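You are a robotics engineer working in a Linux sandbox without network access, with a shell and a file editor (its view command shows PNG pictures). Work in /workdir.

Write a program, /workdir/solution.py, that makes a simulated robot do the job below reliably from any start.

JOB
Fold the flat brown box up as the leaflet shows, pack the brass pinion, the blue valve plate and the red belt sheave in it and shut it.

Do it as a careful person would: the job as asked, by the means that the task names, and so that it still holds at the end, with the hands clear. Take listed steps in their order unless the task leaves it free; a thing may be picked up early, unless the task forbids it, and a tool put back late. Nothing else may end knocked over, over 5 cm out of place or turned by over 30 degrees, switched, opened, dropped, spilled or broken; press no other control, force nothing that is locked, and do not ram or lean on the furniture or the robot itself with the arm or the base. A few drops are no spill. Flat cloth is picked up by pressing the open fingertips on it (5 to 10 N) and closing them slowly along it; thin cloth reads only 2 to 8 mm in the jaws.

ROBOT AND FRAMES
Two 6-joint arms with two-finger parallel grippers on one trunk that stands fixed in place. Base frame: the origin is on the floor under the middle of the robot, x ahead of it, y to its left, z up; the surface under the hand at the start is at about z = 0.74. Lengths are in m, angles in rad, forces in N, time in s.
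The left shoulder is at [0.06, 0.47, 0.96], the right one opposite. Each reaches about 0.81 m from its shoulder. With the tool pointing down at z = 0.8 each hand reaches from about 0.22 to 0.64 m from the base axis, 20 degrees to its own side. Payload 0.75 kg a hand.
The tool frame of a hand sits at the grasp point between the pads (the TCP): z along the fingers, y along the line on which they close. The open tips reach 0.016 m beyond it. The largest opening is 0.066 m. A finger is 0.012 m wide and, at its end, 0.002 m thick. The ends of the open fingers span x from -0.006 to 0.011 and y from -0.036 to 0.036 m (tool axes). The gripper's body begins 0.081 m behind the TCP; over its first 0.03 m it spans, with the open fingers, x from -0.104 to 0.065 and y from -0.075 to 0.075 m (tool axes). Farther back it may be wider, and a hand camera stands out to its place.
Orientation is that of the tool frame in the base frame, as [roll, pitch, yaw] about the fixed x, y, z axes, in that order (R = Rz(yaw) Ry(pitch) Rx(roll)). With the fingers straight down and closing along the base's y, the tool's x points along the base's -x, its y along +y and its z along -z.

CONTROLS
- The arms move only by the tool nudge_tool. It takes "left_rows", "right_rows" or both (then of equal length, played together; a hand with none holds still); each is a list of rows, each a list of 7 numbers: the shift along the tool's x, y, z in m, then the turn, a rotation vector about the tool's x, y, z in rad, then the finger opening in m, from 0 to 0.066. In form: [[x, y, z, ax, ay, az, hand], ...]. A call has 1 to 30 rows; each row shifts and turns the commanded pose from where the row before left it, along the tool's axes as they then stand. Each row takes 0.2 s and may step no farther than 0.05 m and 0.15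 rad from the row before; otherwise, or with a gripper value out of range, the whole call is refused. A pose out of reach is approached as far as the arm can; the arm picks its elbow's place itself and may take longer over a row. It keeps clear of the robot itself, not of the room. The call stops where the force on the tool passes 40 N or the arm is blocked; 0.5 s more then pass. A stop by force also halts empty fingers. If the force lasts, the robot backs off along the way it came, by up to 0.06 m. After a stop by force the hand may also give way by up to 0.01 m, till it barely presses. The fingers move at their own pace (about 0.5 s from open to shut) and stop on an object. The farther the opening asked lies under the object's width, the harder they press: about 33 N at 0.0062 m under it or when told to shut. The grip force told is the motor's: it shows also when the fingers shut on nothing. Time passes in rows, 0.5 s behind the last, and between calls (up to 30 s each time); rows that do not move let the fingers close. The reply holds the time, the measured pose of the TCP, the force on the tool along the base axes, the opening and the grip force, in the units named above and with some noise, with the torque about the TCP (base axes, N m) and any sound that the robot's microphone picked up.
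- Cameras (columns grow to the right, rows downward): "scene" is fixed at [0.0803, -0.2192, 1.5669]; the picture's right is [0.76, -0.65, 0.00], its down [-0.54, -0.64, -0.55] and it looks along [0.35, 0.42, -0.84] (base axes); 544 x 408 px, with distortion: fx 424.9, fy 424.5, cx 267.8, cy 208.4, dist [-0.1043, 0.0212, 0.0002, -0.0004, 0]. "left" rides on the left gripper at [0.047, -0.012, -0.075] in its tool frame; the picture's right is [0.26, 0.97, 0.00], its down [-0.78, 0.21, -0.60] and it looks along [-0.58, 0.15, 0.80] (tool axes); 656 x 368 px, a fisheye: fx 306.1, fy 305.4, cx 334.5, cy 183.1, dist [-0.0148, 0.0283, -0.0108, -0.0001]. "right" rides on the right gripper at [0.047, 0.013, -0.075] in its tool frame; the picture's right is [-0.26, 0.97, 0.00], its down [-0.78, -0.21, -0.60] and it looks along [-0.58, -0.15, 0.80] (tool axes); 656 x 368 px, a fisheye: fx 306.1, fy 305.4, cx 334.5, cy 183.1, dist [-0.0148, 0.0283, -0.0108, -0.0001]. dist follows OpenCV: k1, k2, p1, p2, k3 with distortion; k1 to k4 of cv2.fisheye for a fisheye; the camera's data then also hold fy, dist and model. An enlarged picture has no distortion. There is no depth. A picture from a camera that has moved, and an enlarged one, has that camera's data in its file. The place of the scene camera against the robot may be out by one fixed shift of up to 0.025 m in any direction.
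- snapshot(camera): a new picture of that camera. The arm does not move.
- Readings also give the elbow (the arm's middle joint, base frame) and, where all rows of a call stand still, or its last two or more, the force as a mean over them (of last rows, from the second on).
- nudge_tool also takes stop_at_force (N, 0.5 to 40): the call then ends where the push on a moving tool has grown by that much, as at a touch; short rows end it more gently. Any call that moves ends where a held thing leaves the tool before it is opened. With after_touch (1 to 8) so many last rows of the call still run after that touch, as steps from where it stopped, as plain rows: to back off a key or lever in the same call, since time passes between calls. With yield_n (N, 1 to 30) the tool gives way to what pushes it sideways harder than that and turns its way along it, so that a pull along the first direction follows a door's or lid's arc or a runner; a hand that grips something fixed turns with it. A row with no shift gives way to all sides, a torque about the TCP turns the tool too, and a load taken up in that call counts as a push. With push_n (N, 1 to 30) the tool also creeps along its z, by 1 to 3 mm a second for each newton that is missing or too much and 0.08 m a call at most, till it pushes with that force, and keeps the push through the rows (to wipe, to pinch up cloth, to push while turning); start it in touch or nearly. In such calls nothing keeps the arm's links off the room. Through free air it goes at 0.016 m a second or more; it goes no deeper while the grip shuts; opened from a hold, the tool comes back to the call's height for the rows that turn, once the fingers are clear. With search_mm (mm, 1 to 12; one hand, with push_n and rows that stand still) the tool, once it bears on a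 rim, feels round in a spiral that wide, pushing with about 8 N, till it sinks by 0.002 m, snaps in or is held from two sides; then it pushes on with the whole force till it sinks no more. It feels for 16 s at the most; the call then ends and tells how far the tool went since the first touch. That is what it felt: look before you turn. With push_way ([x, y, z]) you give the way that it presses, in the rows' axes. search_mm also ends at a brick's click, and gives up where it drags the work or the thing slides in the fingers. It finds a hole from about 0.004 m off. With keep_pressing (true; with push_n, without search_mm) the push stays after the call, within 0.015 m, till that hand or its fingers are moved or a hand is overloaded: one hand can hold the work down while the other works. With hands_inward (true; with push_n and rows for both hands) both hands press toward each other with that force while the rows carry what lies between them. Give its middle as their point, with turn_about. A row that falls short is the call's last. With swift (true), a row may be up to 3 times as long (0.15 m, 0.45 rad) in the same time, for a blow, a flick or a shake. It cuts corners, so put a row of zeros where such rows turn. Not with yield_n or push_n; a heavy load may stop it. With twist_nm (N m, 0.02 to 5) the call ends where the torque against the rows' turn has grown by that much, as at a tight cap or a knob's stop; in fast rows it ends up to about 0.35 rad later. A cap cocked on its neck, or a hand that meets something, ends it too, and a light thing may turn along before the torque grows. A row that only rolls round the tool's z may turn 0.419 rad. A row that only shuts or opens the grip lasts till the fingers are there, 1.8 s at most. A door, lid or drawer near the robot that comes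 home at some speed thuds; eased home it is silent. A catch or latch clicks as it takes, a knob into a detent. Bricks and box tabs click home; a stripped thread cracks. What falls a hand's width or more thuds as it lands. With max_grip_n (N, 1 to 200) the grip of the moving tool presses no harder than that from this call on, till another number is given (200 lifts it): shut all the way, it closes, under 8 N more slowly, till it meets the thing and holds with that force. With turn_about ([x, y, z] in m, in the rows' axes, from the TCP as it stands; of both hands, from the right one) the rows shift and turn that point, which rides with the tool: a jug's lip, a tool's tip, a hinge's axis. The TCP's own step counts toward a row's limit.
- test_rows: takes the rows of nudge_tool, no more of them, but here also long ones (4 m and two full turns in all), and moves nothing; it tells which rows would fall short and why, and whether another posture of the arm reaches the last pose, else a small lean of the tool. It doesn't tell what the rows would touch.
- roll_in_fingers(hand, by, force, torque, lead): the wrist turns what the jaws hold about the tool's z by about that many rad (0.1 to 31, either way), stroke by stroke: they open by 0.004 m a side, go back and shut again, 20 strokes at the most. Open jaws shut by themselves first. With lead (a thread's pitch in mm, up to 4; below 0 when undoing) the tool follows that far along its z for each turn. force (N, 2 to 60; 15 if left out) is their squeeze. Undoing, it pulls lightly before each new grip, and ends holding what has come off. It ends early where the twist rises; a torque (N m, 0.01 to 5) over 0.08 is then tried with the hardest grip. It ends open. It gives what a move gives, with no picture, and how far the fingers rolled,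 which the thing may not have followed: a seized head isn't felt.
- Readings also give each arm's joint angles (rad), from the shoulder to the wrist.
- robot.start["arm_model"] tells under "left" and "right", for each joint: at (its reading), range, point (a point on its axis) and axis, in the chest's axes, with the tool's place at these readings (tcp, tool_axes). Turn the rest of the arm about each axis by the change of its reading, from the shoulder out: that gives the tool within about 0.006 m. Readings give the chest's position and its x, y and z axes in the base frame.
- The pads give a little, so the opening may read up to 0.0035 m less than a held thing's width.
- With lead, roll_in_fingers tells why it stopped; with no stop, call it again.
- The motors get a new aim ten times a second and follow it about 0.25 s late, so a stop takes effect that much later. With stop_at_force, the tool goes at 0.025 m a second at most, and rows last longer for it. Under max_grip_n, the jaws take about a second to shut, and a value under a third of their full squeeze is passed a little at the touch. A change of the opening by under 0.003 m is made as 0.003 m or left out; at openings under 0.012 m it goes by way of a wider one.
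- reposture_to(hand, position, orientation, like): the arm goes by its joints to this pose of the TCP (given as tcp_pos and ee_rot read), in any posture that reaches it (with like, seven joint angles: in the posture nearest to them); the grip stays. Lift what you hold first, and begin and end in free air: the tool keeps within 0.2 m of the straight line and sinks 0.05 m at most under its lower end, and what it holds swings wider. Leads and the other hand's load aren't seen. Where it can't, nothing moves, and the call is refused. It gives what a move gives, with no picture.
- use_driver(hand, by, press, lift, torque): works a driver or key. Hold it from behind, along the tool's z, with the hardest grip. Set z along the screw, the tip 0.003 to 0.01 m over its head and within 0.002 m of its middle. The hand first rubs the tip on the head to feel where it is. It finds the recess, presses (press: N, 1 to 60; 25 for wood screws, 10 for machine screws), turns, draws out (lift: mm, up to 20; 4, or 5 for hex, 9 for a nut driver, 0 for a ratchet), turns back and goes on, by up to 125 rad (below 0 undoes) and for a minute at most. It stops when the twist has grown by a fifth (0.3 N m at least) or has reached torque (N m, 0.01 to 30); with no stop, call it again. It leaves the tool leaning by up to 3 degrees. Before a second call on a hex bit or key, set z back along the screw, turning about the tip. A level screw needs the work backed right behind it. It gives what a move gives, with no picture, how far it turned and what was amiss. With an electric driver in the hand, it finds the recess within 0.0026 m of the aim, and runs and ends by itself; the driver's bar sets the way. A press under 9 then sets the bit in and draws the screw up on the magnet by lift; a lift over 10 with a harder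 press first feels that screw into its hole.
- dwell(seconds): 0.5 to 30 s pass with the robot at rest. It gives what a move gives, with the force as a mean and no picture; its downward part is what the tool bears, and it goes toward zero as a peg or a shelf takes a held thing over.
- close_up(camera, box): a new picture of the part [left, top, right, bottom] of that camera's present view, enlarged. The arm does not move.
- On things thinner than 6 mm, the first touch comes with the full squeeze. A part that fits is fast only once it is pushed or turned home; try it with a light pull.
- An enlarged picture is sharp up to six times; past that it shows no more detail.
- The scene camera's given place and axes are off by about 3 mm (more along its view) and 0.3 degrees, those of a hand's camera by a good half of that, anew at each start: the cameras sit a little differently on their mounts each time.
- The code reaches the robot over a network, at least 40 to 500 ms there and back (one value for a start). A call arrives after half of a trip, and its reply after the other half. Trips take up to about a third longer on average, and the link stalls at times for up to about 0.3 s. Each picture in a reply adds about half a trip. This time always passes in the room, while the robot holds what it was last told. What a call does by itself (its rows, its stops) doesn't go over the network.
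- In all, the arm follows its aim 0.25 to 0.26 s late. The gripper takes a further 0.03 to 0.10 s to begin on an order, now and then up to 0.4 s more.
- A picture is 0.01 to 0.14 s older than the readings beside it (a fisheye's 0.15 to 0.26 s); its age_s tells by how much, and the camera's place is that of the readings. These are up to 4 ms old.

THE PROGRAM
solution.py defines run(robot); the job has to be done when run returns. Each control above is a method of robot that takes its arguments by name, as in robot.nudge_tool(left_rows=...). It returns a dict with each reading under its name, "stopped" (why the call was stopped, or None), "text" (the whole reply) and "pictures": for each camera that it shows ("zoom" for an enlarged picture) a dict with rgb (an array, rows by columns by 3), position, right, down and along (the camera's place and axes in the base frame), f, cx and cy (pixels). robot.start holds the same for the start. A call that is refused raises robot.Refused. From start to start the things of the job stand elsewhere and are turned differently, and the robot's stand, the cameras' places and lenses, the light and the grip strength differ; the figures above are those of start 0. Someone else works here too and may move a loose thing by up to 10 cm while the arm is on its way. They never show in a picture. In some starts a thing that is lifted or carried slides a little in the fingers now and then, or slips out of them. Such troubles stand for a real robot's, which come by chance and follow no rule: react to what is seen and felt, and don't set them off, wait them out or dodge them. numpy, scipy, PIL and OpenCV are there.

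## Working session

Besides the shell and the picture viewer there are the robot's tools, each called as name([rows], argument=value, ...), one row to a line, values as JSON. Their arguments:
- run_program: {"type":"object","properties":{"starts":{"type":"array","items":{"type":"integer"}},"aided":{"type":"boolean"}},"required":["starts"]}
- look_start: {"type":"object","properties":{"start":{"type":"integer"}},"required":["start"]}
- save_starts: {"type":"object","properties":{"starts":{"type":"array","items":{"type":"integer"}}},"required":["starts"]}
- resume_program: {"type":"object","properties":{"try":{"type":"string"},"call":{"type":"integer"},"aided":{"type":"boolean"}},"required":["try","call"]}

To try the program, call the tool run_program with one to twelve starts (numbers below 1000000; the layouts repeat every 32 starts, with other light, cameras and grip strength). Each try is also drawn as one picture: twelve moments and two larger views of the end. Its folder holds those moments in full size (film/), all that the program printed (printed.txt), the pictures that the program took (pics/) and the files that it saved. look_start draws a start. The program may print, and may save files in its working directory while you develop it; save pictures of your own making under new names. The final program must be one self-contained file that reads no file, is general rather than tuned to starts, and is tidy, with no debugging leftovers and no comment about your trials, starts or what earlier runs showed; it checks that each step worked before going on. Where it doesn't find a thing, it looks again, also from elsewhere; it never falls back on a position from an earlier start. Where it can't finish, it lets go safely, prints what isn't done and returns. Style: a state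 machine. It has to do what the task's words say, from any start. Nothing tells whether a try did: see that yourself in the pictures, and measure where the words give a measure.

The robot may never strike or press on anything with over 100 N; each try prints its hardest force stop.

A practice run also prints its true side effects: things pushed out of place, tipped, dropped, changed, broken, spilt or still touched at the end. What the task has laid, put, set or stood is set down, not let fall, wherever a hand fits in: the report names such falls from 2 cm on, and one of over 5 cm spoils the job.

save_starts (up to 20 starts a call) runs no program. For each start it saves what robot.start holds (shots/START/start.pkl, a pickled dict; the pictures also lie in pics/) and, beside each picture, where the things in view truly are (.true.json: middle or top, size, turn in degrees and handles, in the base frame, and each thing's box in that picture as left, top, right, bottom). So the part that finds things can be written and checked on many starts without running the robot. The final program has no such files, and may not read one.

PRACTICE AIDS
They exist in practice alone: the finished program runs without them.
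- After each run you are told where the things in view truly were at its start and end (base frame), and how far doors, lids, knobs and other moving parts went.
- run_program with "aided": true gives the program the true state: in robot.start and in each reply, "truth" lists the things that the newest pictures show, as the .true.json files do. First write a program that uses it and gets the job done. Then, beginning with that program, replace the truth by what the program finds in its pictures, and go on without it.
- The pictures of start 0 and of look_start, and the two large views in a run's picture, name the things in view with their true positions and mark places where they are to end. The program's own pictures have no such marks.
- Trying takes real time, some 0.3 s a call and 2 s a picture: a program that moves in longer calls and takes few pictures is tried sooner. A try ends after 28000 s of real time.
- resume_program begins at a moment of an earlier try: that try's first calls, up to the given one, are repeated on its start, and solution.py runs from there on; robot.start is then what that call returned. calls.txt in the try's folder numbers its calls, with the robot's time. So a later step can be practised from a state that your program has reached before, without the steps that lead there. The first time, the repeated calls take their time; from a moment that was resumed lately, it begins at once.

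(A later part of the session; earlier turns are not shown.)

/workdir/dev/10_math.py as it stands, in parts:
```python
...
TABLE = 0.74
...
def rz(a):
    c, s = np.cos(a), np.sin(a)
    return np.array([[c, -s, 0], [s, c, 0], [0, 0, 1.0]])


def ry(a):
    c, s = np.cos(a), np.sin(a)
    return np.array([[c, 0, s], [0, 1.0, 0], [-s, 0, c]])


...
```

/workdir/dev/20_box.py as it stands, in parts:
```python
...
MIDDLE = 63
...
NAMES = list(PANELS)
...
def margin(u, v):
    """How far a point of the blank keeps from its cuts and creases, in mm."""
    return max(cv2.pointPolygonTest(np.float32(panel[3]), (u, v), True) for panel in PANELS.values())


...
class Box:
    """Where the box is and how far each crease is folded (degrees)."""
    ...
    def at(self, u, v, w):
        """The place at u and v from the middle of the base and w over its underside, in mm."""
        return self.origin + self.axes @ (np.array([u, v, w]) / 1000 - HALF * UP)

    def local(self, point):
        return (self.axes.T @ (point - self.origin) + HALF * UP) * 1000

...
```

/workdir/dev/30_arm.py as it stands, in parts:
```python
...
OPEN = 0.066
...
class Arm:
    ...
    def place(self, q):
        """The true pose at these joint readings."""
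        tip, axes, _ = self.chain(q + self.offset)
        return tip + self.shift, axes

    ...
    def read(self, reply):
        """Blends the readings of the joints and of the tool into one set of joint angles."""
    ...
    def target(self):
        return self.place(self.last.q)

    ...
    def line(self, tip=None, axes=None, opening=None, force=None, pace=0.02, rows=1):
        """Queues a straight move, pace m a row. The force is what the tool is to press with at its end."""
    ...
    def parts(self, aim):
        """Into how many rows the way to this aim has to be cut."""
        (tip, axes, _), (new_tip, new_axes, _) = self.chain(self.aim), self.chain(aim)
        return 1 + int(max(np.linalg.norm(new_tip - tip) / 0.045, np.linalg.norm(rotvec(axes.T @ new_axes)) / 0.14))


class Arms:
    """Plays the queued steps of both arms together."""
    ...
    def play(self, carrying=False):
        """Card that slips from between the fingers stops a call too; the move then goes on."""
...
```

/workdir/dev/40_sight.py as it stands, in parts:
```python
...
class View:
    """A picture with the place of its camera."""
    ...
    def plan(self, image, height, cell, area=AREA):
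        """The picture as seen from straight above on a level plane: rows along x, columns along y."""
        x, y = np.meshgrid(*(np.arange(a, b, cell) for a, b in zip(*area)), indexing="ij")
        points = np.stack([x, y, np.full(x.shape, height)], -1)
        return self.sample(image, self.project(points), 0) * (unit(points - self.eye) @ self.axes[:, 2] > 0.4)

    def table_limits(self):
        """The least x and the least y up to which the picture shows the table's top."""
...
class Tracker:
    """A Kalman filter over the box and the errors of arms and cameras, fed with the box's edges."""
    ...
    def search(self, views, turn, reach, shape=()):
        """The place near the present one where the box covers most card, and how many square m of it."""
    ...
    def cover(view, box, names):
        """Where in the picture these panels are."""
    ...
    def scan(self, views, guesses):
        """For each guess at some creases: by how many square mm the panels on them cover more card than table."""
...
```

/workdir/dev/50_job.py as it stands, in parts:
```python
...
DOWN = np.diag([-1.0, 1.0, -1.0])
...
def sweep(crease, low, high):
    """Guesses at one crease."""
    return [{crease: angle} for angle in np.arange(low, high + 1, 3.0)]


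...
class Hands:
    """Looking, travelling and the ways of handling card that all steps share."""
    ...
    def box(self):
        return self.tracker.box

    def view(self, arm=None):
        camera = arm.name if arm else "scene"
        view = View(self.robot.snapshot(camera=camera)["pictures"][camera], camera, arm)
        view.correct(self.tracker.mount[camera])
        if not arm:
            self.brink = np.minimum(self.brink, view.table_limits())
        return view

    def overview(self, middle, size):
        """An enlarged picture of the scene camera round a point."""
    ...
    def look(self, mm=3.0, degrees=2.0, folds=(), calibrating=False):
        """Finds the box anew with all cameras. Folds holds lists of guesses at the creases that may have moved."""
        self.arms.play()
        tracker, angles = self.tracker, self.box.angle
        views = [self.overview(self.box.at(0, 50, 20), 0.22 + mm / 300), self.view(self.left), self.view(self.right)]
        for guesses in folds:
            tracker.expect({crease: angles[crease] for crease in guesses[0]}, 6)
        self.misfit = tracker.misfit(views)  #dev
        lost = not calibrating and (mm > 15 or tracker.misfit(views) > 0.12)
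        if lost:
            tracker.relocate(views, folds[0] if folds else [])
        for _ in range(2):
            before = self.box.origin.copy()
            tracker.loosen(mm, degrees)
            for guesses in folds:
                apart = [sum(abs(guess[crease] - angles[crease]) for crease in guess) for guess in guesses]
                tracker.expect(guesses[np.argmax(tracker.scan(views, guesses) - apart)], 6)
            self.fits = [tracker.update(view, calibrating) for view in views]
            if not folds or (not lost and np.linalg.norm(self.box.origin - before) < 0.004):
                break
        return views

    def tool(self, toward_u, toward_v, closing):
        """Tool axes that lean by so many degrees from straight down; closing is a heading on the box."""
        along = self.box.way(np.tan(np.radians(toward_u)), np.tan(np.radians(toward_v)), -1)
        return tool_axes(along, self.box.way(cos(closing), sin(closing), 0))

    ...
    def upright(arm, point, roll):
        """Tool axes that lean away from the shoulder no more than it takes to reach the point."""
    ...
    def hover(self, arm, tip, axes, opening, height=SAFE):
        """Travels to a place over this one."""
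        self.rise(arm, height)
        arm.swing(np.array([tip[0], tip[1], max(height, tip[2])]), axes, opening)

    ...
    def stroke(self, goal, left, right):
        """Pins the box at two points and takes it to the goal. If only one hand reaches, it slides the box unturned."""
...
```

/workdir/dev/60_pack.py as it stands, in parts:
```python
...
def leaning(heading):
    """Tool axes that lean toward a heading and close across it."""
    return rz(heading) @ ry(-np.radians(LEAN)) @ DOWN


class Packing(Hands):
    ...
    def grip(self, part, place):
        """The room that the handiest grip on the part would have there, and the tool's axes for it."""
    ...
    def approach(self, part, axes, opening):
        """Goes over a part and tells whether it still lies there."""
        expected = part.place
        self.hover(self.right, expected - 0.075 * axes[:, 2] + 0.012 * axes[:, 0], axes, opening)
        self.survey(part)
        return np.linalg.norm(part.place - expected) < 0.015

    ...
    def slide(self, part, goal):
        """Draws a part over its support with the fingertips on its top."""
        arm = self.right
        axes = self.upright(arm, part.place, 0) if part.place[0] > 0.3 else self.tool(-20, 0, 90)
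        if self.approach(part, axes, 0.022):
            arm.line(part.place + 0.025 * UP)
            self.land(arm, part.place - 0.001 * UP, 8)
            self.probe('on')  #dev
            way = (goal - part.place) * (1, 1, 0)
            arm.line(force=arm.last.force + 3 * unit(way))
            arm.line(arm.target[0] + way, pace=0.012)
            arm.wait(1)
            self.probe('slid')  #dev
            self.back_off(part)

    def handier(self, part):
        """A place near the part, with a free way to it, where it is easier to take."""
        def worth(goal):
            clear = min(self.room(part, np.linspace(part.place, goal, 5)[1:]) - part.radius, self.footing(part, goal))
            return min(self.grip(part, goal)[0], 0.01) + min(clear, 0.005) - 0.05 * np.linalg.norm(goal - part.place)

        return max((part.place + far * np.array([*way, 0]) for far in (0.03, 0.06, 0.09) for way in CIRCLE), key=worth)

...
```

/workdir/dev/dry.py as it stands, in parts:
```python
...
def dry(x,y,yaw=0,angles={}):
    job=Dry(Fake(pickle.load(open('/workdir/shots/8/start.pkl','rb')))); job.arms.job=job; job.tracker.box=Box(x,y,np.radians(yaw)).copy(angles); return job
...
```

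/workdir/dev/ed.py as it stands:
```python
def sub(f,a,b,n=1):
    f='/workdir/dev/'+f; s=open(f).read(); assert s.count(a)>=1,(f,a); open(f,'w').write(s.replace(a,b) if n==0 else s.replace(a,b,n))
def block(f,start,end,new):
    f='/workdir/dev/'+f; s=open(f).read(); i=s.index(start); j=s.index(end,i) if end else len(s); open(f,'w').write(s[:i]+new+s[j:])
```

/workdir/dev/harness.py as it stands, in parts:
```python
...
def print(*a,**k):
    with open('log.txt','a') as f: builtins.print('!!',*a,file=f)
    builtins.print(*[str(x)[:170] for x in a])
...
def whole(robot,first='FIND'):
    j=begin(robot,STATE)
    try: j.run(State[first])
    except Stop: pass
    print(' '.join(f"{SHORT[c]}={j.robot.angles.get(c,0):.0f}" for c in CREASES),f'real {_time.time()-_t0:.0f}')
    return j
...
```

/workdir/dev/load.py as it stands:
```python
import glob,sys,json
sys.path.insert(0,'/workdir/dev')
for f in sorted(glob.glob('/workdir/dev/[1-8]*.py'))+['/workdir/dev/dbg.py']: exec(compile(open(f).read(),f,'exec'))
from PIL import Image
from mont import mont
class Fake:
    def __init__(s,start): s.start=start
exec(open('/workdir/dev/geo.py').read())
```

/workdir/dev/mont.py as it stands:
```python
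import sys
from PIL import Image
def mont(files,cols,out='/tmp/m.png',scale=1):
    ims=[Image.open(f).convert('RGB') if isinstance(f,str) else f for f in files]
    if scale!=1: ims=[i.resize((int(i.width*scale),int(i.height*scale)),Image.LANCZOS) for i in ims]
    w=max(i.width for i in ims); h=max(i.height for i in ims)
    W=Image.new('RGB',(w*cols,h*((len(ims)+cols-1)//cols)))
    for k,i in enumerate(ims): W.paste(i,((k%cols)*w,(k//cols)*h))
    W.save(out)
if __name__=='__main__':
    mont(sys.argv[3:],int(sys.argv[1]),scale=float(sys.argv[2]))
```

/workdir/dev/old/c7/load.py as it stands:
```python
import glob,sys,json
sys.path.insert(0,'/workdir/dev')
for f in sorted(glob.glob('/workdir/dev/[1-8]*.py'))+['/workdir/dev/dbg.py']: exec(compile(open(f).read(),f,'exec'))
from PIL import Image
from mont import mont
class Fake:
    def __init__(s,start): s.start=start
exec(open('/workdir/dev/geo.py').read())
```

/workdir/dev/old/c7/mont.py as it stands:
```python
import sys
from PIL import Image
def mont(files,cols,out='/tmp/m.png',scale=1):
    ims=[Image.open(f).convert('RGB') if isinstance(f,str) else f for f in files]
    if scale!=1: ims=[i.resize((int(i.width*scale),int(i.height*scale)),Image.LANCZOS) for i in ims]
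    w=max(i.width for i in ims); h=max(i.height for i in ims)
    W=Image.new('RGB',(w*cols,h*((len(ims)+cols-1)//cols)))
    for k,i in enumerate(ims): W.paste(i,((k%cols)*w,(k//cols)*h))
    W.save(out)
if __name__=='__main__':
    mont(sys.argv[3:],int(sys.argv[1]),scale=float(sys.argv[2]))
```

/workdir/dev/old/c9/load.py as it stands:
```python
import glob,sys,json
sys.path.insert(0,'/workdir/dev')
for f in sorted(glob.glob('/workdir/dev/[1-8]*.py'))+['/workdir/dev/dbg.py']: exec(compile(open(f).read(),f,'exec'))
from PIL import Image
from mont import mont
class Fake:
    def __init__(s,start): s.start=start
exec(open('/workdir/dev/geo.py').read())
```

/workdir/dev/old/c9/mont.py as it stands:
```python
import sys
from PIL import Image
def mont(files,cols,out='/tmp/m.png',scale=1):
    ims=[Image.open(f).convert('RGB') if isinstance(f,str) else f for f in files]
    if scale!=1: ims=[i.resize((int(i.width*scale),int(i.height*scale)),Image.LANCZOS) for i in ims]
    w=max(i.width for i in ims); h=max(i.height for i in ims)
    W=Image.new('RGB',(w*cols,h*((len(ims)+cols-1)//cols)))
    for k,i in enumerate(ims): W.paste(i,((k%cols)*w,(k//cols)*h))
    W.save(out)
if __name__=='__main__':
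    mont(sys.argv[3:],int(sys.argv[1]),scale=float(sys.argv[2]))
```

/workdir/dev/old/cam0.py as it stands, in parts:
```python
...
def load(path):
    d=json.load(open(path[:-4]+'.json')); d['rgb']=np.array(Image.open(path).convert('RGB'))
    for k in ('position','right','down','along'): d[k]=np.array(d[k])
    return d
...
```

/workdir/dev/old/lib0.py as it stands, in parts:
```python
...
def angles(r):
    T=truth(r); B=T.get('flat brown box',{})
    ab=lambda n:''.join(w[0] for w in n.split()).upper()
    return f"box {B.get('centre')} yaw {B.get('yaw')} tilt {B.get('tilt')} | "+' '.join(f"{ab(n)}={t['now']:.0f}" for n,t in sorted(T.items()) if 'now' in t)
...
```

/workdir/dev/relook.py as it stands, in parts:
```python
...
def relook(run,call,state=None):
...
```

```bash
cd /workdir && grep -E "DRAG|##" $(ls -dt runs/* | head -1)/log.txt; python3 dev/mont.py 1 0.9 runs/106_start57/d_174.jpg runs/106_start57/d_179.jpg runs/106_start57/d_190.jpg
```

```text
## call 27 TURN real 0
   DRAG want -0 got 2 | l miss[-1 -4  1] slid[-6  3  0] F[-1  0 25] | r miss[12 -8  2] slid[-3 -1  0] F[ 7  1 21]
   DRAG want 46 got 36 | l miss[2 2 1] slid[-40 -13   0] F[-2  4 25] | r miss[-1 -5  2] slid[7 0 0] F[ 3  4 25]
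   DRAG want 46 got 42 | l miss[1 2 1] slid[-7 -4  0] F[ 2  0 26] | r miss[-2  0  2] slid[4 0 0] F[-5 -5 22]
   DRAG want 46 got 39 | l miss[3 5 1] slid[-13  -5   0] F[ 2  4 26] | r miss[-2  1  2] slid[7 1 0] F[ 1  2 24]
   DRAG want 46 got 39 | l miss[-3  6  1] slid[-12  -5   0] F[-1  7 26] | r miss[-4 -1  2] slid[17 -2  0] F[ 1  3 23]
## call 77 PLACE real 82
   DRAG want 15 got 13 | l miss[-4  2  1] slid[-6  4  0] F[-3  2 26] | r miss[-3 -2  2] slid[4 2 0] F[ 0  3 19]
## call 87 FAR_SIDE real 97
```

View /tmp/m.png

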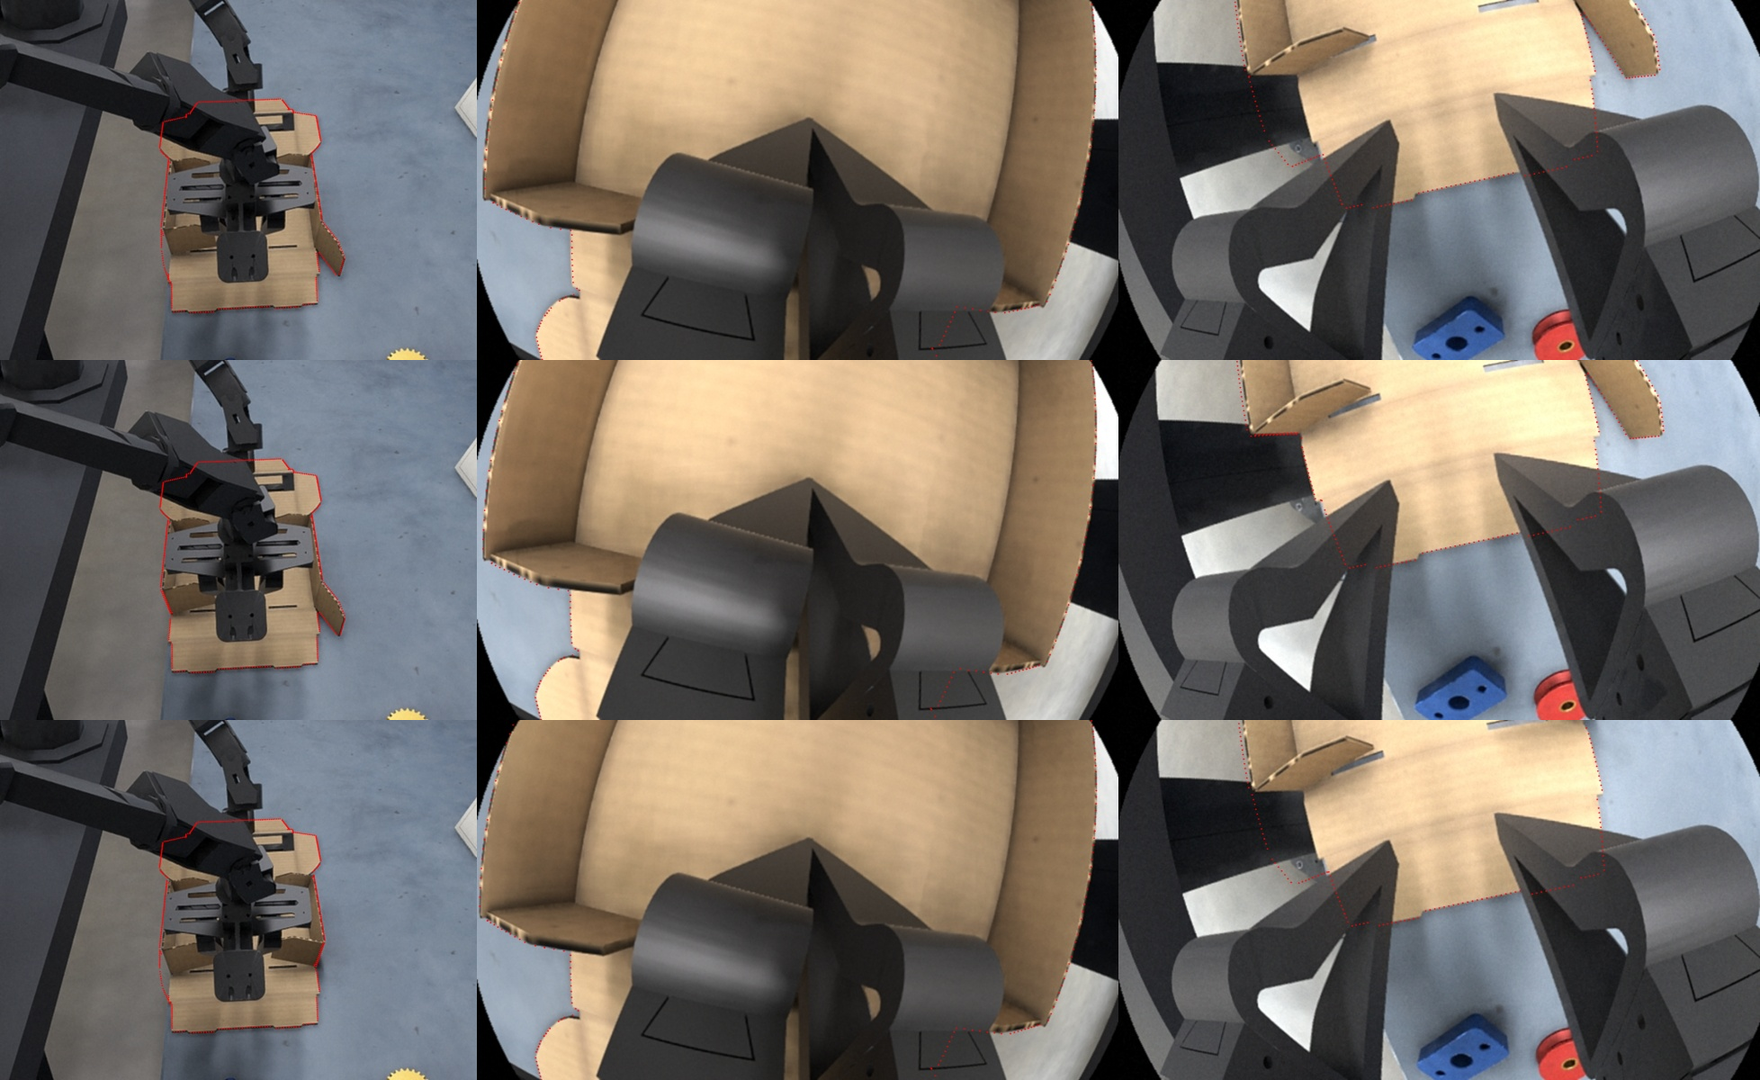

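```bash
cd /workdir && cat > /tmp/t.py <<'E'
exec(open('/workdir/dev/load.py').read())
import pickle,json
for s in list(range(26))+[57,89,121,153]:
    S=pickle.load(open(f'/workdir/shots/{s}/start.pkl','rb')); T=json.load(open(f'/workdir/shots/{s}/pics/000_scene.true.json'))['things']
    B=[t for t in T if t['name']=='flat brown box']
    if not B: continue
    b=Box(*B[0]['centre'][:2],np.radians(B[0]['yaw'])); out=f'{s:3d}'
    v=View(S['pictures']['scene'],'scene'); e=v.table_limits()[0]; out+=f' edge {e:.2f}'
    for cam in ('scene','left','right'):
        v=View(S['pictures'][cam],cam)
        on=Tracker.cover(v,b,NAMES); inner=cv2.erode(np.uint8(on),np.ones((15,15)))>0; wide=cv2.dilate(np.uint8(on),np.ones((31,31) if cam=='scene' else (71,71)))>0
        area=np.array([[e-0.09,-0.3],[e-0.02,0.4]])
        c=v.plan(v.card&~wide,TABLE,0.004,area)>0.9; w=v.plan(v.warmth,TABLE,0.004,area); br=v.plan(v.bright,TABLE,0.004,area)
        k=inner&v.card
        out+=f' | {c.mean():.2f}'+(f' floor w{np.percentile(w[c],50):.2f}/{np.percentile(w[c],95):.2f} b{np.median(br[c]):3.0f}' if c.mean()>0.02 else ' '*22)+(f' card w{np.percentile(v.warmth[k],5):.2f}/{np.median(v.warmth[k]):.2f} b{np.median(v.bright[k]):3.0f}' if k.sum()>100 else ' '*21)
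    print(out)
E
python3 /tmp/t.py
```

```text
  0 edge 0.20 | 0.00                       card w0.37/0.43 b142 | 0.00                       card w0.39/0.43 b137 | 0.00                       card w0.43/0.45 b156
  1 edge 0.24 | 0.00                       card w0.42/0.44 b128 | 0.00                       card w0.39/0.41 b140 | 0.00                       card w0.37/0.42 b138
  2 edge 0.24 | 0.00                       card w0.40/0.42 b153 | 0.00                       card w0.38/0.41 b165 | 0.00                       card w0.36/0.39 b183
  3 edge 0.21 | 0.00                       card w0.44/0.46 b109 | 0.00                       card w0.41/0.43 b133 | 0.00                       card w0.35/0.42 b140
  4 edge 0.25 | 0.00                       card w0.36/0.45 b112 | 0.00                       card w0.40/0.43 b152 | 0.00                       card w0.39/0.43 b104
  5 edge 0.25 | 0.00                       card w0.41/0.44 b167 | 0.00                       card w0.37/0.41 b207 | 0.00                       card w0.37/0.42 b192
  6 edge 0.19 | 0.00                       card w0.39/0.43 b132 | 0.00                       card w0.42/0.44 b186 | 0.00                       card w0.40/0.43 b153
  7 edge 0.21 | 0.00                       card w0.42/0.45 b120 | 0.00                       card w0.40/0.42 b157 | 0.00                       card w0.40/0.43 b160
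  8 edge 0.25 | 0.00                       card w0.43/0.45 b125 | 0.00                       card w0.43/0.45 b151 | 0.00                       card w0.38/0.44 b124
  9 edge 0.25 | 0.00                       card w0.45/0.47 b138 | 0.00                       card w0.43/0.47 b124 | 0.00                       card w0.40/0.43 b131
 10 edge 0.19 | 0.00                       card w0.40/0.44 b139 | 0.00                       card w0.39/0.42 b155 | 0.00                       card w0.38/0.43 b172
 11 edge 0.21 | 0.00                       card w0.41/0.45 b125 | 0.00                       card w0.40/0.43 b137 | 0.00                       card w0.34/0.44 b135
 12 edge 0.20 | 0.00                       card w0.41/0.44 b140 | 0.00                       card w0.40/0.43 b175 | 0.00                       card w0.35/0.43 b140
 13 edge 0.20 | 0.00                       card w0.41/0.43 b136 | 0.00                       card w0.40/0.42 b169 | 0.00                       card w0.40/0.42 b150
 14 edge 0.18 | 0.00                       card w0.41/0.44 b141 | 0.00                       card w0.41/0.44 b148 | 0.00                       card w0.43/0.46 b131
 15 edge 0.20 | 0.00                       card w0.41/0.45 b140 | 0.00                       card w0.39/0.42 b144 | 0.00                       card w0.37/0.44 b144
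 16 edge 0.21 | 0.00                       card w0.42/0.44 b132 | 0.00                       card w0.41/0.43 b140 | 0.00                       card w0.42/0.44 b151
 17 edge 0.22 | 0.00                       card w0.35/0.43 b168 | 0.00                       card w0.39/0.41 b180 | 0.00                       card w0.39/0.42 b177
 18 edge 0.21 | 0.00                       card w0.40/0.43 b149 | 0.00                       card w0.38/0.40 b185 | 0.00                       card w0.34/0.40 b164
 19 edge 0.22 | 0.00                       card w0.41/0.44 b128 | 0.00                       card w0.41/0.43 b149 | 0.00                       card w0.41/0.44 b145
 20 edge 0.21 | 0.00                       card w0.41/0.43 b145 | 0.00                       card w0.38/0.41 b157 | 0.00                       card w0.41/0.43 b139
 21 edge 0.25 | 0.00                       card w0.41/0.44 b141 | 0.00                       card w0.40/0.42 b147 | 0.00                       card w0.38/0.44 b144
 22 edge 0.24 | 0.00                       card w0.41/0.44 b141 | 0.00                       card w0.38/0.41 b130 | 0.00                       card w0.37/0.41 b143
 23 edge 0.26 | 0.00                       card w0.39/0.42 b169 | 0.00                       card w0.38/0.42 b195 | 0.00                       card w0.40/0.44 b177
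 24 edge 0.30 | 0.00                       card w0.42/0.44 b142 | 0.00                       card w0.39/0.43 b157 | 0.00                       card w0.41/0.44 b134
 25 edge 0.31 | 0.02 floor w0.22/0.23 b111 card w0.43/0.46 b143 | 0.00                       card w0.36/0.40 b180 | 0.00                       card w0.34/0.40 b151
 57 edge 0.29 | 0.00                       card w0.41/0.43 b170 | 0.00                       card w0.34/0.38 b211 | 0.00                       card w0.34/0.39 b218
 89 edge 0.29 | 0.00                       card w0.35/0.46 b128 | 0.00                       card w0.39/0.46 b165 | 0.00                       card w0.44/0.48 b144
121 edge 0.31 | 0.00                       card w0.42/0.45 b133 | 0.00                       card w0.36/0.40 b163 | 0.00                       card w0.34/0.39 b185
153 edge 0.30 | 0.00                       card w0.30/0.42 b154 | 0.00                       card w0.36/0.40 b166 | 0.00                       card w0.39/0.41 b163
```

```bash
cd /workdir && cat dev/relook.py dev/dbg.py; ls runs/106_start57/*.pkl; sed -n 168,176p runs/106_start57/calls.txt | cut -c1-150; grep -n "out of reach" runs/106_start53/log.txt | cut -c1-600;  grep -B6 "out of reach" runs/106_start53/log.txt | cut -c1-250
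```

```text
# replay a look offline: job,pics=relook(run, call, state pkl name)
exec(open('/workdir/dev/load.py').read())
import pickle,os
def relook(run,call,state=None):
    d=f'/workdir/runs/{run}/'; looks=sorted(glob.glob(d+'d_*.jpg')); k=looks.index(d+f'd_{call:03d}.jpg')
    files=sorted(f for f in glob.glob(d+'pics/*.png')); z=[i for i,f in enumerate(files) if 'zoom' in f][k]
    def pic(f): return {**json.load(open(f[:-4]+'.json')),'rgb':np.array(Image.open(f).convert('RGB'))}
    P={f.split('_')[-1][:-4]:pic(f) for f in files[z:z+3]}
    S=pickle.load(open(glob.glob(d+f'state_{state or call}_*.pkl')[0],'rb'))
    class R:
        start={**S['arms']['reply'],'pictures':{'scene':{**S['scene'],'rgb':np.zeros((408,544,3),np.uint8)}}}
        def snapshot(s,camera): return {'pictures':P}
        def close_up(s,camera,box): return {'pictures':P}
    job=Job(R())
    for k,o in dict(arms=job.arms,left=job.left,right=job.right,tracker=job.tracker,box=job.box).items(): o.__dict__.update(S[k])
    for a in job.arms.both: a.done=Step(*a.done)
    return job


import pickle
np.set_printoptions(precision=3, suppress=True, linewidth=200)
TN = {'far side':'right side','near side':'left side','far front ear':'right front ear','near front ear':'left front ear','far back ear':'right back ear','near back ear':'left back ear','far wing':'right lid wing','near wing':'left lid wing','flap':'lid flap'}
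SHORT = dict(zip(CREASES,'fS nS fFE nFE fBE nBE FW WT IW BW L fW nW FL'.split()))
def truth(r): return {t['name'].replace('flat brown box ',''):t for t in r.get('truth',[])}
def true_angles(r):
    T=truth(r); return {c:T[TN.get(c,c)]['now'] for c in CREASES if TN.get(c,c) in T}
def tline(r,all=False):
    B=truth(r).get('flat brown box',{})
    return f"t={r['clock']:.0f} {B.get('centre')} y{B.get('yaw')} t{B.get('tilt')} "+' '.join(f"{SHORT[c]}={a:.0f}" for c,a in true_angles(r).items() if all or abs(a)>=0.5)
def draw(tr,view,name=None):
    im=np.ascontiguousarray(view.picture['rgb']).copy(); im=cv2.resize(im,None,fx=2,fy=2,interpolation=cv2.INTER_CUBIC)
    _,_,px,_,_=tr.outline(view)
    for p in px: cv2.circle(im,tuple(np.int32(np.clip((p*2+0.5)*4,-1e5,1e5))),4,(255,0,0),-1,cv2.LINE_AA,2)
    if name: cv2.imwrite(name,im[...,::-1])
    return im
runs/106_start57/state_0_FIND.pkl
runs/106_start57/state_108_FAR_SIDE.pkl
runs/106_start57/state_126_NEAR_SIDE.pkl
runs/106_start57/state_146_BACK_EARS.pkl
runs/106_start57/state_162_FRONT_EARS.pkl
runs/106_start57/state_16_CLEAR.pkl
runs/106_start57/state_200_FRONT_EARS.pkl
runs/106_start57/state_205_FRONT_WALL.pkl
runs/106_start57/state_229_BACK_WALL.pkl
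runs/106_start57/state_255_PACK.pkl
runs/106_start57/state_27_TURN.pkl
runs/106_start57/state_310_FAR_WING.pkl
runs/106_start57/state_335_NEAR_WING.pkl
runs/106_start57/state_360_FLAP.pkl
runs/106_start57/state_378_SHUT.pkl
runs/106_start57/state_90_PLACE.pkl
168 255.7 s snapshot
169 262.8 s nudge_tool
170 269.4 s nudge_tool
171 270.2 s nudge_tool
172 270.3 s close_up
173 270.5 s snapshot
174 270.7 s snapshot
175 277.7 s nudge_tool
176 284.3 s nudge_tool
14:!! Trying to put the parts aside: a move was cut short: right hand out of reach, approached as far as the arm can: row 21 (row 21: the arm can't take that pose from this posture; short by 0.02 m and 0.052 rad)
  seen 19 brass [0.413, -0.061] 0.88[ 0 -2] 0.84[ 3 -1] | blue [0.354, -0.166] 0.00 0.79[ 3 -3]2 | red [0.648, -0.086] 0.87[ 1 -2] 0.16
  seen 22 brass [0.413, -0.061] 0.93[ 2 -4] 0.84[ 4 -1] | blue [0.354, -0.166] 0.83[ 2 -5]2 0.82[ 3 -2]2 | red [0.648, -0.086] 0.89[4 0] 0.16
   shut @=[0.391, 0.177]-13 | r [39 -346  6] e[-1 1 1] F[2 1 4] g39.8
   set  | r [57 -406  6] e[-1 -1 0] F[2 -2 10] g39.8
  seen 27 brass [0.413, -0.061] 0.50 0.84[ 3 -1] | blue [0.357, -0.229] 0.87[ 2 -1]-1 0.76[ 3 -3]2 | red [0.648, -0.086] 0.87[6 2] 0.16
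  seen 30 brass [0.413, -0.061] 0.47 0.84[ 4 -1] | blue [0.357, -0.229] 0.00 0.78[ 3 -3]-1 | red [0.648, -0.086] 0.91[2 3] 0.16
!! Trying to put the parts aside: a move was cut short: right hand out of reach, approached as far as the arm can: row 21 (row 21: the arm can't take that pose from this posture; short by 0.02 m and 0.052 rad)
```

```bash
cd /workdir && sed -n 14,30p runs/106_start53/log.txt | cut -c1-250; sed -n 27,36p runs/106_start53/calls.txt; cat > /tmp/t.py <<'E'
exec(open('/workdir/dev/dry.py').read())
S=pickle.load(open('/workdir/runs/106_start53/state_16_CLEAR.pkl','rb'))
j=dry(0.391,0.177,-13); j.right.offset=S['right']['offset']; j.right.shift=S['right']['shift']; print(j.right.offset,j.right.shift,S['right']['bias'])
for p,x,yaw in zip(j.parts,([0.413,-0.061],[0.357,-0.229],[0.650,-0.083]),(0,0.5,0)): p.place=np.array([*x,0.758]); p.yaw=yaw
j.brink=np.array([0.25,-0.5]); red=j.parts[2]
print(j.grip(red,red.place)[0], j.handier(red))
j.survey=lambda *a: j.arms.play()
_p=Arms.play
def pl(self,**k):
    for s in self.right.steps: print('   ',np.round(s.q,2),np.round(self.right.place(s.q)[0],3))
    _p(self)
j.hover(j.right,np.array([0.36,-0.23,0.8]),leaning(0.6),OPEN); j.arms.play()
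Arms.play=pl
j.slide(red,j.handier(red))
E
python3 /tmp/t.py | cut -c1-100 | tail -42; python3 - <<'E'
import pickle
S=pickle.load(open('/workdir/shots/21/start.pkl','rb')); 
for k,v in S['arm_model']['right'].items(): print(k,[(x['at'],x['range']) for x in v] if k=='joints' else v)
E
```

```text
!! Trying to put the parts aside: a move was cut short: right hand out of reach, approached as far as the arm can: row 21 (row 21: the arm can't take that pose from this posture; short by 0.02 m and 0.052 rad)
look 35 [425, 292, 422] m0.00 t=57 d[1 1]0 @[0.391, 0.177]-13
## call 35 CLEAR real 50
  seen 38 brass [0.413, -0.061] 0.91[0 0] 0.85[ 2 -2] | blue [0.357, -0.229] 0.75[ 0 -1]2 0.77[ 2 -3]2 | red [0.644, -0.087] 0.11 0.00
  seen 41 brass [0.413, -0.061] 0.74[ 1 -1] 0.85[ 2 -2] | blue [0.357, -0.229] 0.88[ 0 -2]-1 0.76[ 2 -3]2 | red [0.644, -0.087] 0.88[ 4 -1] 0.00
  seen 44 brass [0.413, -0.061] 0.46 0.85[ 2 -2] | blue [0.357, -0.229] 0.00 0.78[ 2 -3]2 | red [0.644, -0.087] 0.91[2 2] 0.00
  seen 47 brass [0.413, -0.061] 0.27 0.85[ 2 -2] | blue [0.357, -0.229] 0.00 0.78[ 2 -3]2 | red [0.561, -0.111] 0.90[-1  0] 0.10
  seen 50 brass [0.413, -0.061] 0.00 0.84[ 2 -2] | blue [0.357, -0.229] 0.00 0.77[ 2 -3]2 | red [0.561, -0.111] 0.89[0 1] 0.10
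   shut  | r [228 -247  2] e[-1 -5 -4] F[-7 -7 5] g48.8
   set  | r [252 -364  2] e[-1 -3 -4] F[0 -1 7] g48.8
  seen 55 brass [0.413, -0.061] 0.00 0.85[ 2 -2] | blue [0.357, -0.229] 0.00 0.76[ 2 -3]2 | red [0.559, -0.232] 0.91[-2  0] 0.81[ 3 -2]
  seen 58 brass [0.413, -0.061] 0.91[-1 -1] 0.85[ 2 -2] | blue [0.357, -0.229] 0.00 0.77[ 3 -3]-1 | red [0.559, -0.232] 0.89[ 0 -1] 0.80[ 2 -2]
   shut  | r [74 -230  4] e[1 -2 -2] F[-2 -4 5] g46.0
   set  | r [163 -425  4] e[-1 -3 -1] F[1 2 6] g46.0
  seen 63 brass [0.457, -0.271] 0.92[ 0 -1] 0.83[ 3 -5] | blue [0.357, -0.229] 0.00 0.77[ 2 -4]2 | red [0.559, -0.232] 0.91[1 0] 0.80[ 3 -2]
## call 63 TURN real 92
## call 63 PLACE real 92
27 42.7 s snapshot
28 46.3 s nudge_tool
29 46.4 s snapshot
30 46.6 s snapshot
31 52.1 s nudge_tool
32 57.1 s nudge_tool
33 57.2 s close_up
34 57.4 s snapshot
35 57.6 s snapshot
36 59.5 s nudge_tool
[ 0.005 -0.005 -0.001  0.013 -0.016  0.066] [-0.    -0.003 -0.003] [-0.001 -0.006  0.002  0.008  0. 
-0.07780611702862084 [ 0.572 -0.128  0.758]
                             n=  7 gap=172@0 l: body 383 table@0 q3 1.15 q5 1.68 dq 0.00 x 9.00..0.0
    [ 0.69  0.21  2.14 -0.06  0.55  0.06] [ 0.36 -0.23  0.82]
    [ 0.67  0.28  2.05 -0.06  0.51  0.05] [ 0.392 -0.21   0.82 ]
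    [ 0.66  0.34  1.96 -0.05  0.46  0.04] [ 0.424 -0.191  0.821]
    [ 0.65  0.41  1.87 -0.05  0.42  0.02] [ 0.456 -0.174  0.821]
    [ 0.63  0.48  1.78 -0.04  0.37  0.01] [ 0.487 -0.159  0.821]
    [ 0.62  0.55  1.69 -0.04  0.33 -0.01] [ 0.517 -0.146  0.821]
    [ 0.61  0.61  1.6  -0.04  0.28 -0.02] [ 0.547 -0.134  0.821]
    [ 0.59  0.68  1.51 -0.03  0.24 -0.04] [ 0.575 -0.124  0.82 ]
    [ 0.58  0.73  1.45 -0.03  0.21 -0.04] [ 0.594 -0.118  0.82 ]
    [ 0.58  0.74  1.43 -0.03  0.2  -0.05] [ 0.598 -0.117  0.82 ]
pl/<lambda>                  n= 10 gap=230@4 l: body 383 table@0 q3 1.15 q5 1.68 dq 0.00 x 9.00..0.0
    [ 0.58  0.8   1.34 -0.03  0.23 -0.05] [ 0.611 -0.108  0.811]
    [ 0.58  0.87  1.25 -0.02  0.26 -0.05] [ 0.624 -0.1    0.801]
    [ 0.58  0.94  1.14 -0.02  0.3  -0.05] [ 0.637 -0.091  0.792]
    [ 0.58  1.01  1.02 -0.02  0.34 -0.06] [ 0.65  -0.083  0.783]
    [ 0.58  1.02  1.01 -0.02  0.34 -0.06] [ 0.65  -0.083  0.781]
    [ 0.58  1.03  1.01 -0.02  0.33 -0.06] [ 0.65  -0.083  0.774]
    [ 0.58  1.04  1.01 -0.02  0.32 -0.05] [ 0.65  -0.083  0.768]
    [ 0.58  1.06  1.   -0.02  0.31 -0.05] [ 0.65  -0.083  0.761]
    [ 0.58  1.06  1.   -0.02  0.31 -0.05] [ 0.65  -0.083  0.761]
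    [ 0.58  1.06  1.   -0.02  0.31 -0.05] [ 0.65  -0.083  0.761]
    [ 0.58  1.06  1.   -0.02  0.31 -0.05] [ 0.65  -0.083  0.761]
    [ 0.58  1.02  1.09 -0.03  0.26 -0.05] [ 0.64  -0.089  0.761]
    [ 0.58  0.98  1.18 -0.04  0.22 -0.04] [ 0.631 -0.094  0.761]
    [ 0.58  0.94  1.25 -0.05  0.18 -0.03] [ 0.621 -0.1    0.761]
    [ 0.58  0.91  1.32 -0.07  0.14 -0.01] [ 0.611 -0.106  0.761]
    [ 0.59  0.88  1.39 -0.1   0.1   0.03] [ 0.601 -0.111  0.761]
    [ 0.59  0.85  1.45 -0.18  0.07  0.11] [ 0.592 -0.117  0.761]
    [ 0.59  0.82  1.52 -0.48  0.04  0.41] [ 0.582 -0.122  0.761]
    [ 0.59  0.79  1.58  0.7  -0.   -0.77] [ 0.572 -0.128  0.761]
    [ 0.59  0.79  1.58  0.7  -0.   -0.77] [ 0.572 -0.128  0.761]
    [ 0.59  0.79  1.58  0.7  -0.   -0.77] [ 0.572 -0.128  0.761]
    [ 0.59  0.79  1.58  0.7  -0.   -0.77] [ 0.572 -0.128  0.761]
    [ 0.59  0.75  1.58 -0.42  0.04  0.35] [ 0.572 -0.128  0.781]
    [ 0.59  0.7   1.59 -0.18  0.08  0.11] [ 0.572 -0.128  0.8  ]
    [ 0.59  0.66  1.58 -0.11  0.13  0.05] [ 0.572 -0.128  0.82 ]
    [ 0.59  0.63  1.66 -0.19  0.08  0.12] [ 0.56  -0.136  0.816]
    [ 0.59  0.61  1.72 -0.53  0.04  0.46] [ 0.549 -0.143  0.811]
pl/<lambda>                  n= 27 gap=250@24 l: body 383 table@0 q3 1.15 q5 1.68 dq 0.00 x 9.00..0.
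at [0.77632, 0.39985, 0.0, 1.33727, 0.00087, 1.42838, 0.77004]
range [[-3.05433, 3.05433], [-1.81514, 1.22173], [0.0, 0.0], [0.03491, 3.10669], [-3.05433, 3.05433], [-1.8326, 2.19911], [-3.05433, 3.05433]]
point [[0.06, -0.47, -0.0481], [0.06, -0.47, 0.0], [0.06, -0.47, 0.0], [0.1825, -0.3497, 0.2531], [0.3232, -0.2115, 0.22], [0.3936, -0.1424, 0.2035], [0.3917, -0.1441, 0.0988]]
axis [[0.0, 0.0, 1.0], [-0.7007, 0.7135, 0.0], [0.0, 0.0, 0.0], [-0.7007, 0.7135, 0.0], [0.7036, 0.691, -0.1656], [-0.7006, 0.7136, 0.0009], [-0.0176, -0.0161, -0.9997]]
slides [False, False, False, False, False, False, False]
tcp [0.3901, -0.1456, 0.0038]
tool_axes [[-0.9998, -0.0053, 0.0169], [-0.0056, 0.9999, -0.016], [-0.0168, -0.0161, -0.9997]]
```

```bash
cd /workdir && cat > /tmp/ed1.py <<'E'
exec(open('dev/ed.py').read())
sub('60_pack.py','''        axes = self.upright(arm, part.place, 0) if part.place[0] > 0.3 else self.tool(-20, 0, 90)
        if self.approach(part, axes, 0.022):''','''        first, last = (self.upright(arm, place, 0) if part.place[0] > 0.3 else ry(0.35) @ DOWN
                       for place in (part.place, goal))
        if self.approach(part, first, 0.022):''')
sub('60_pack.py','arm.line(arm.target[0] + way, pace=0.012)','arm.line(arm.target[0] + way, last, pace=0.012)')
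E
python3 /tmp/ed1.py; python3 /tmp/t.py | cut -c1-100 | tail -19; cat > /tmp/t2.py <<'E'
exec(open('/workdir/dev/relook.py').read())
import re
ims=[]
for run in ['106_start57','106_start25','106_start89','106_start121','106_start153','106_start53']:
  for nxt,end in (('FRONT_EARS','back'),('FRONT_WALL','front')):
    n=min(int(re.search(r'state_(\d+)',f)[1]) for f in glob.glob(f'/workdir/runs/{run}/state_*_{nxt}.pkl'))
    j=relook(run,n); views=[j.overview(j.box.at(0,50,20),0.24),j.view(j.left),j.view(j.right)]
    for side in ('near',):
        g=sweep(f'{side} {end} ear',-45,90)[::3]
        print(run,side,end)
        for v in views: s=j.tracker.scan([v],g); print('   ',v.camera[0],np.round(s-s[-1]).astype(int))
E
python3 /tmp/t2.py
```

```text
    [ 0.58  1.02  1.03 -0.02  0.41 -0.06] [ 0.636 -0.091  0.761]
    [ 0.58  1.01  1.03 -0.02  0.47 -0.06] [ 0.629 -0.095  0.761]
    [ 0.58  1.    1.03 -0.02  0.52 -0.06] [ 0.622 -0.099  0.761]
    [ 0.58  0.99  1.03 -0.02  0.58 -0.06] [ 0.615 -0.103  0.761]
    [ 0.58  0.98  1.03 -0.02  0.63 -0.06] [ 0.607 -0.108  0.761]
    [ 0.58  0.97  1.03 -0.02  0.69 -0.06] [ 0.6   -0.112  0.761]
    [ 0.59  0.97  1.02 -0.02  0.75 -0.06] [ 0.593 -0.116  0.761]
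    [ 0.59  0.97  1.01 -0.02  0.81 -0.06] [ 0.586 -0.12   0.761]
    [ 0.59  0.97  1.   -0.01  0.86 -0.06] [ 0.579 -0.124  0.761]
    [ 0.59  0.97  0.99 -0.01  0.92 -0.06] [ 0.572 -0.128  0.761]
    [ 0.59  0.97  0.99 -0.01  0.92 -0.06] [ 0.572 -0.128  0.761]
    [ 0.59  0.97  0.99 -0.01  0.92 -0.06] [ 0.572 -0.128  0.761]
    [ 0.59  0.97  0.99 -0.01  0.92 -0.06] [ 0.572 -0.128  0.761]
    [ 0.59  0.94  0.98 -0.01  0.96 -0.06] [ 0.572 -0.128  0.781]
    [ 0.59  0.91  0.97 -0.01  1.   -0.06] [ 0.572 -0.128  0.8  ]
    [ 0.59  0.88  0.95 -0.01  1.04 -0.06] [ 0.572 -0.128  0.82 ]
    [ 0.59  0.79  1.1  -0.01  0.98 -0.06] [ 0.556 -0.139  0.824]
    [ 0.59  0.72  1.23 -0.01  0.93 -0.06] [ 0.54  -0.149  0.829]
pl/<lambda>                  n= 30 gap=238@29 l: body 383 table@0 q3 1.15 q5 1.68 dq 0.00 x 9.00..0.
106_start57 near back
    s [ 27  13  -3 -11  -6  -2  -2  -2  -2  -2  -2   0   0   0   0   0]
    l [  -9  -18  -28  -44  -92 -199 -195 -185 -163 -117  -78  -38  -10    0    0    0]
    r [0 0 0 0 0 0 0 0 0 0 0 0 0 0 0 0]
106_start57 near front
    s [40 39 40 40 45 88 55  0  0  0  0  0  0  0  0  0]
    l [0 0 0 0 0 0 0 0 0 0 0 0 0 0 0 0]
    r [-1 -2 -2 -3 -4 37 50 51 50 35 22 15  9  0  0  0]
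106_start25 near back
    s [-40 -30 -25 -37 -10  -3   0   0   0   0   0   0   0   0   0   0]
    l [ -75 -107 -149 -206 -291 -407 -403 -389 -358 -204 -104  -57  -21    0    0    0]
    r [0 0 0 0 0 0 0 0 0 0 0 0 0 0 0 0]
106_start25 near front
    s [ 1  1  2  2 11 50  8  2  0  0  0  0  0  0  0  0]
    l [0 0 0 0 0 0 0 0 0 0 0 0 0 0 0 0]
    r [  0   0   0 -19 -19  16  32  48  46  34  24  17  10   0   0   0]
106_start89 near back
    s [  18   11  -14  -34  -98 -138 -107  -86  -67  -43  -24  -14  -10    0    0    0]
    l [ -66 -110 -171 -243 -335 -441 -427 -411 -340 -180  -85  -41   -5    0    0    0]
    r [0 0 0 0 0 0 0 0 0 0 0 0 0 0 0 0]
106_start89 near front
    s [0 0 0 0 0 0 0 0 0 0 0 0 0 0 0 0]
    l [0 0 0 0 0 0 0 0 0 0 0 0 0 0 0 0]
    r [  1  -8 -10 -17 -57 -59 -49 -34  42  39  30  19  11   0   0   0]
106_start121 near back
    s [67 67 58 34  3  0  0  0  0  0  0  0  0  0  0  0]
    l [-132 -182 -245 -315 -412 -529 -532 -516 -423 -246 -120  -56  -16    0    0    0]
    r [0 0 0 0 0 0 0 0 0 0 0 0 0 0 0 0]
106_start121 near front
    s [35 35 36 36 39 45  4  2  0  0  0  0  0  0  0  0]
    l [0 0 0 0 0 0 0 0 0 0 0 0 0 0 0 0]
    r [   3    3    2  -27  -79 -102 -108  -56   45   47   35   25   14    0    0    0]
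106_start153 near back
    s [ -21  -27  -40  -51 -123 -146 -123 -101  -75  -53  -30  -22  -13  -10    0    0]
    l [ -36  -46  -69 -114 -213 -328 -315 -299 -248 -172 -112  -63  -17    0    0    0]
    r [0 0 0 0 0 0 0 0 0 0 0 0 0 0 0 0]
106_start153 near front
    s [-21 -21 -21 -21 -20 -13 -20 -13   0   0   0   0   0   0   0   0]
    l [0 0 0 0 0 0 0 0 0 0 0 0 0 0 0 0]
    r [20 19 20 19 19 62 77 78 76 57 46 35 23  0  0  0]
106_start53 near back
    s [-816 -620 -401 -181  -35    0    0    0    0    0    0    0    0    0    0    0]
    l [ -955 -1098 -1174 -1232 -1266 -1238 -1048  -834  -607  -419  -266  -148   -47     0     0     0]
    r [0 0 0 0 0 0 0 0 0 0 0 0 0 0 0 0]
106_start53 near front
    s [-1186 -1041  -787  -497  -247   -41     0    -5     0     2     0     0     0     0     0     0]
    l [0 0 0 0 0 0 0 0 0 0 0 0 0 0 0 0]
    r [ -543  -684  -843 -1011 -1190 -1307 -1264 -1118  -877  -628  -407  -230   -72     0     0     0]
```

```bash
cd /workdir && cat > /tmp/ed1.py <<'E'
exec(open('dev/ed.py').read())
sub('50_job.py','''apart = [sum(abs(guess[crease] - angles[crease]) for crease in guess) for guess in guesses]''','''apart = [3 * sum(abs(guess[crease] - angles[crease]) for crease in guess) for guess in guesses]''')
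E
python3 /tmp/ed1.py; dev/mk <<'E'
PROBE=['in']; STOP='FAR_SIDE'
_tr=Hands.turn_round
def tr(self):
    if not getattr(self,'forced',0):
        self.forced=1
        hub = np.array([max(0.34, self.brink[0] + 0.1), 0.1, TABLE])
        def spot(way):
            points = [self.box.at(0, MIDDLE, 2) + radius * way for radius in np.arange(0.17, 0.07, -0.005)]
            return max(points, key=lambda point: min(margin(*self.box.local(point)[:2]), 8))
        want=2.9*(1 if self.box.yaw>0 else -1)
        for strokes in range(9):
            if abs(self.box.yaw)>2.6: break
            centred = np.linalg.norm(self.box.at(0, MIDDLE, 0) - hub) < 0.04
            turn = np.clip(want-self.box.yaw, -0.8, 0.8) * centred
            yaw, spoke = self.box.yaw + turn, rz(-turn / 2)[:, 1]
            self.stroke(Box(*(hub - MIDDLE / 1000 * rz(yaw)[:, 1])[:2], yaw), spot(spoke), spot(-spoke))
    _tr(self)
Hands.turn_round=tr
def run(robot): whole(robot)
E
```

```text
(no output)
```

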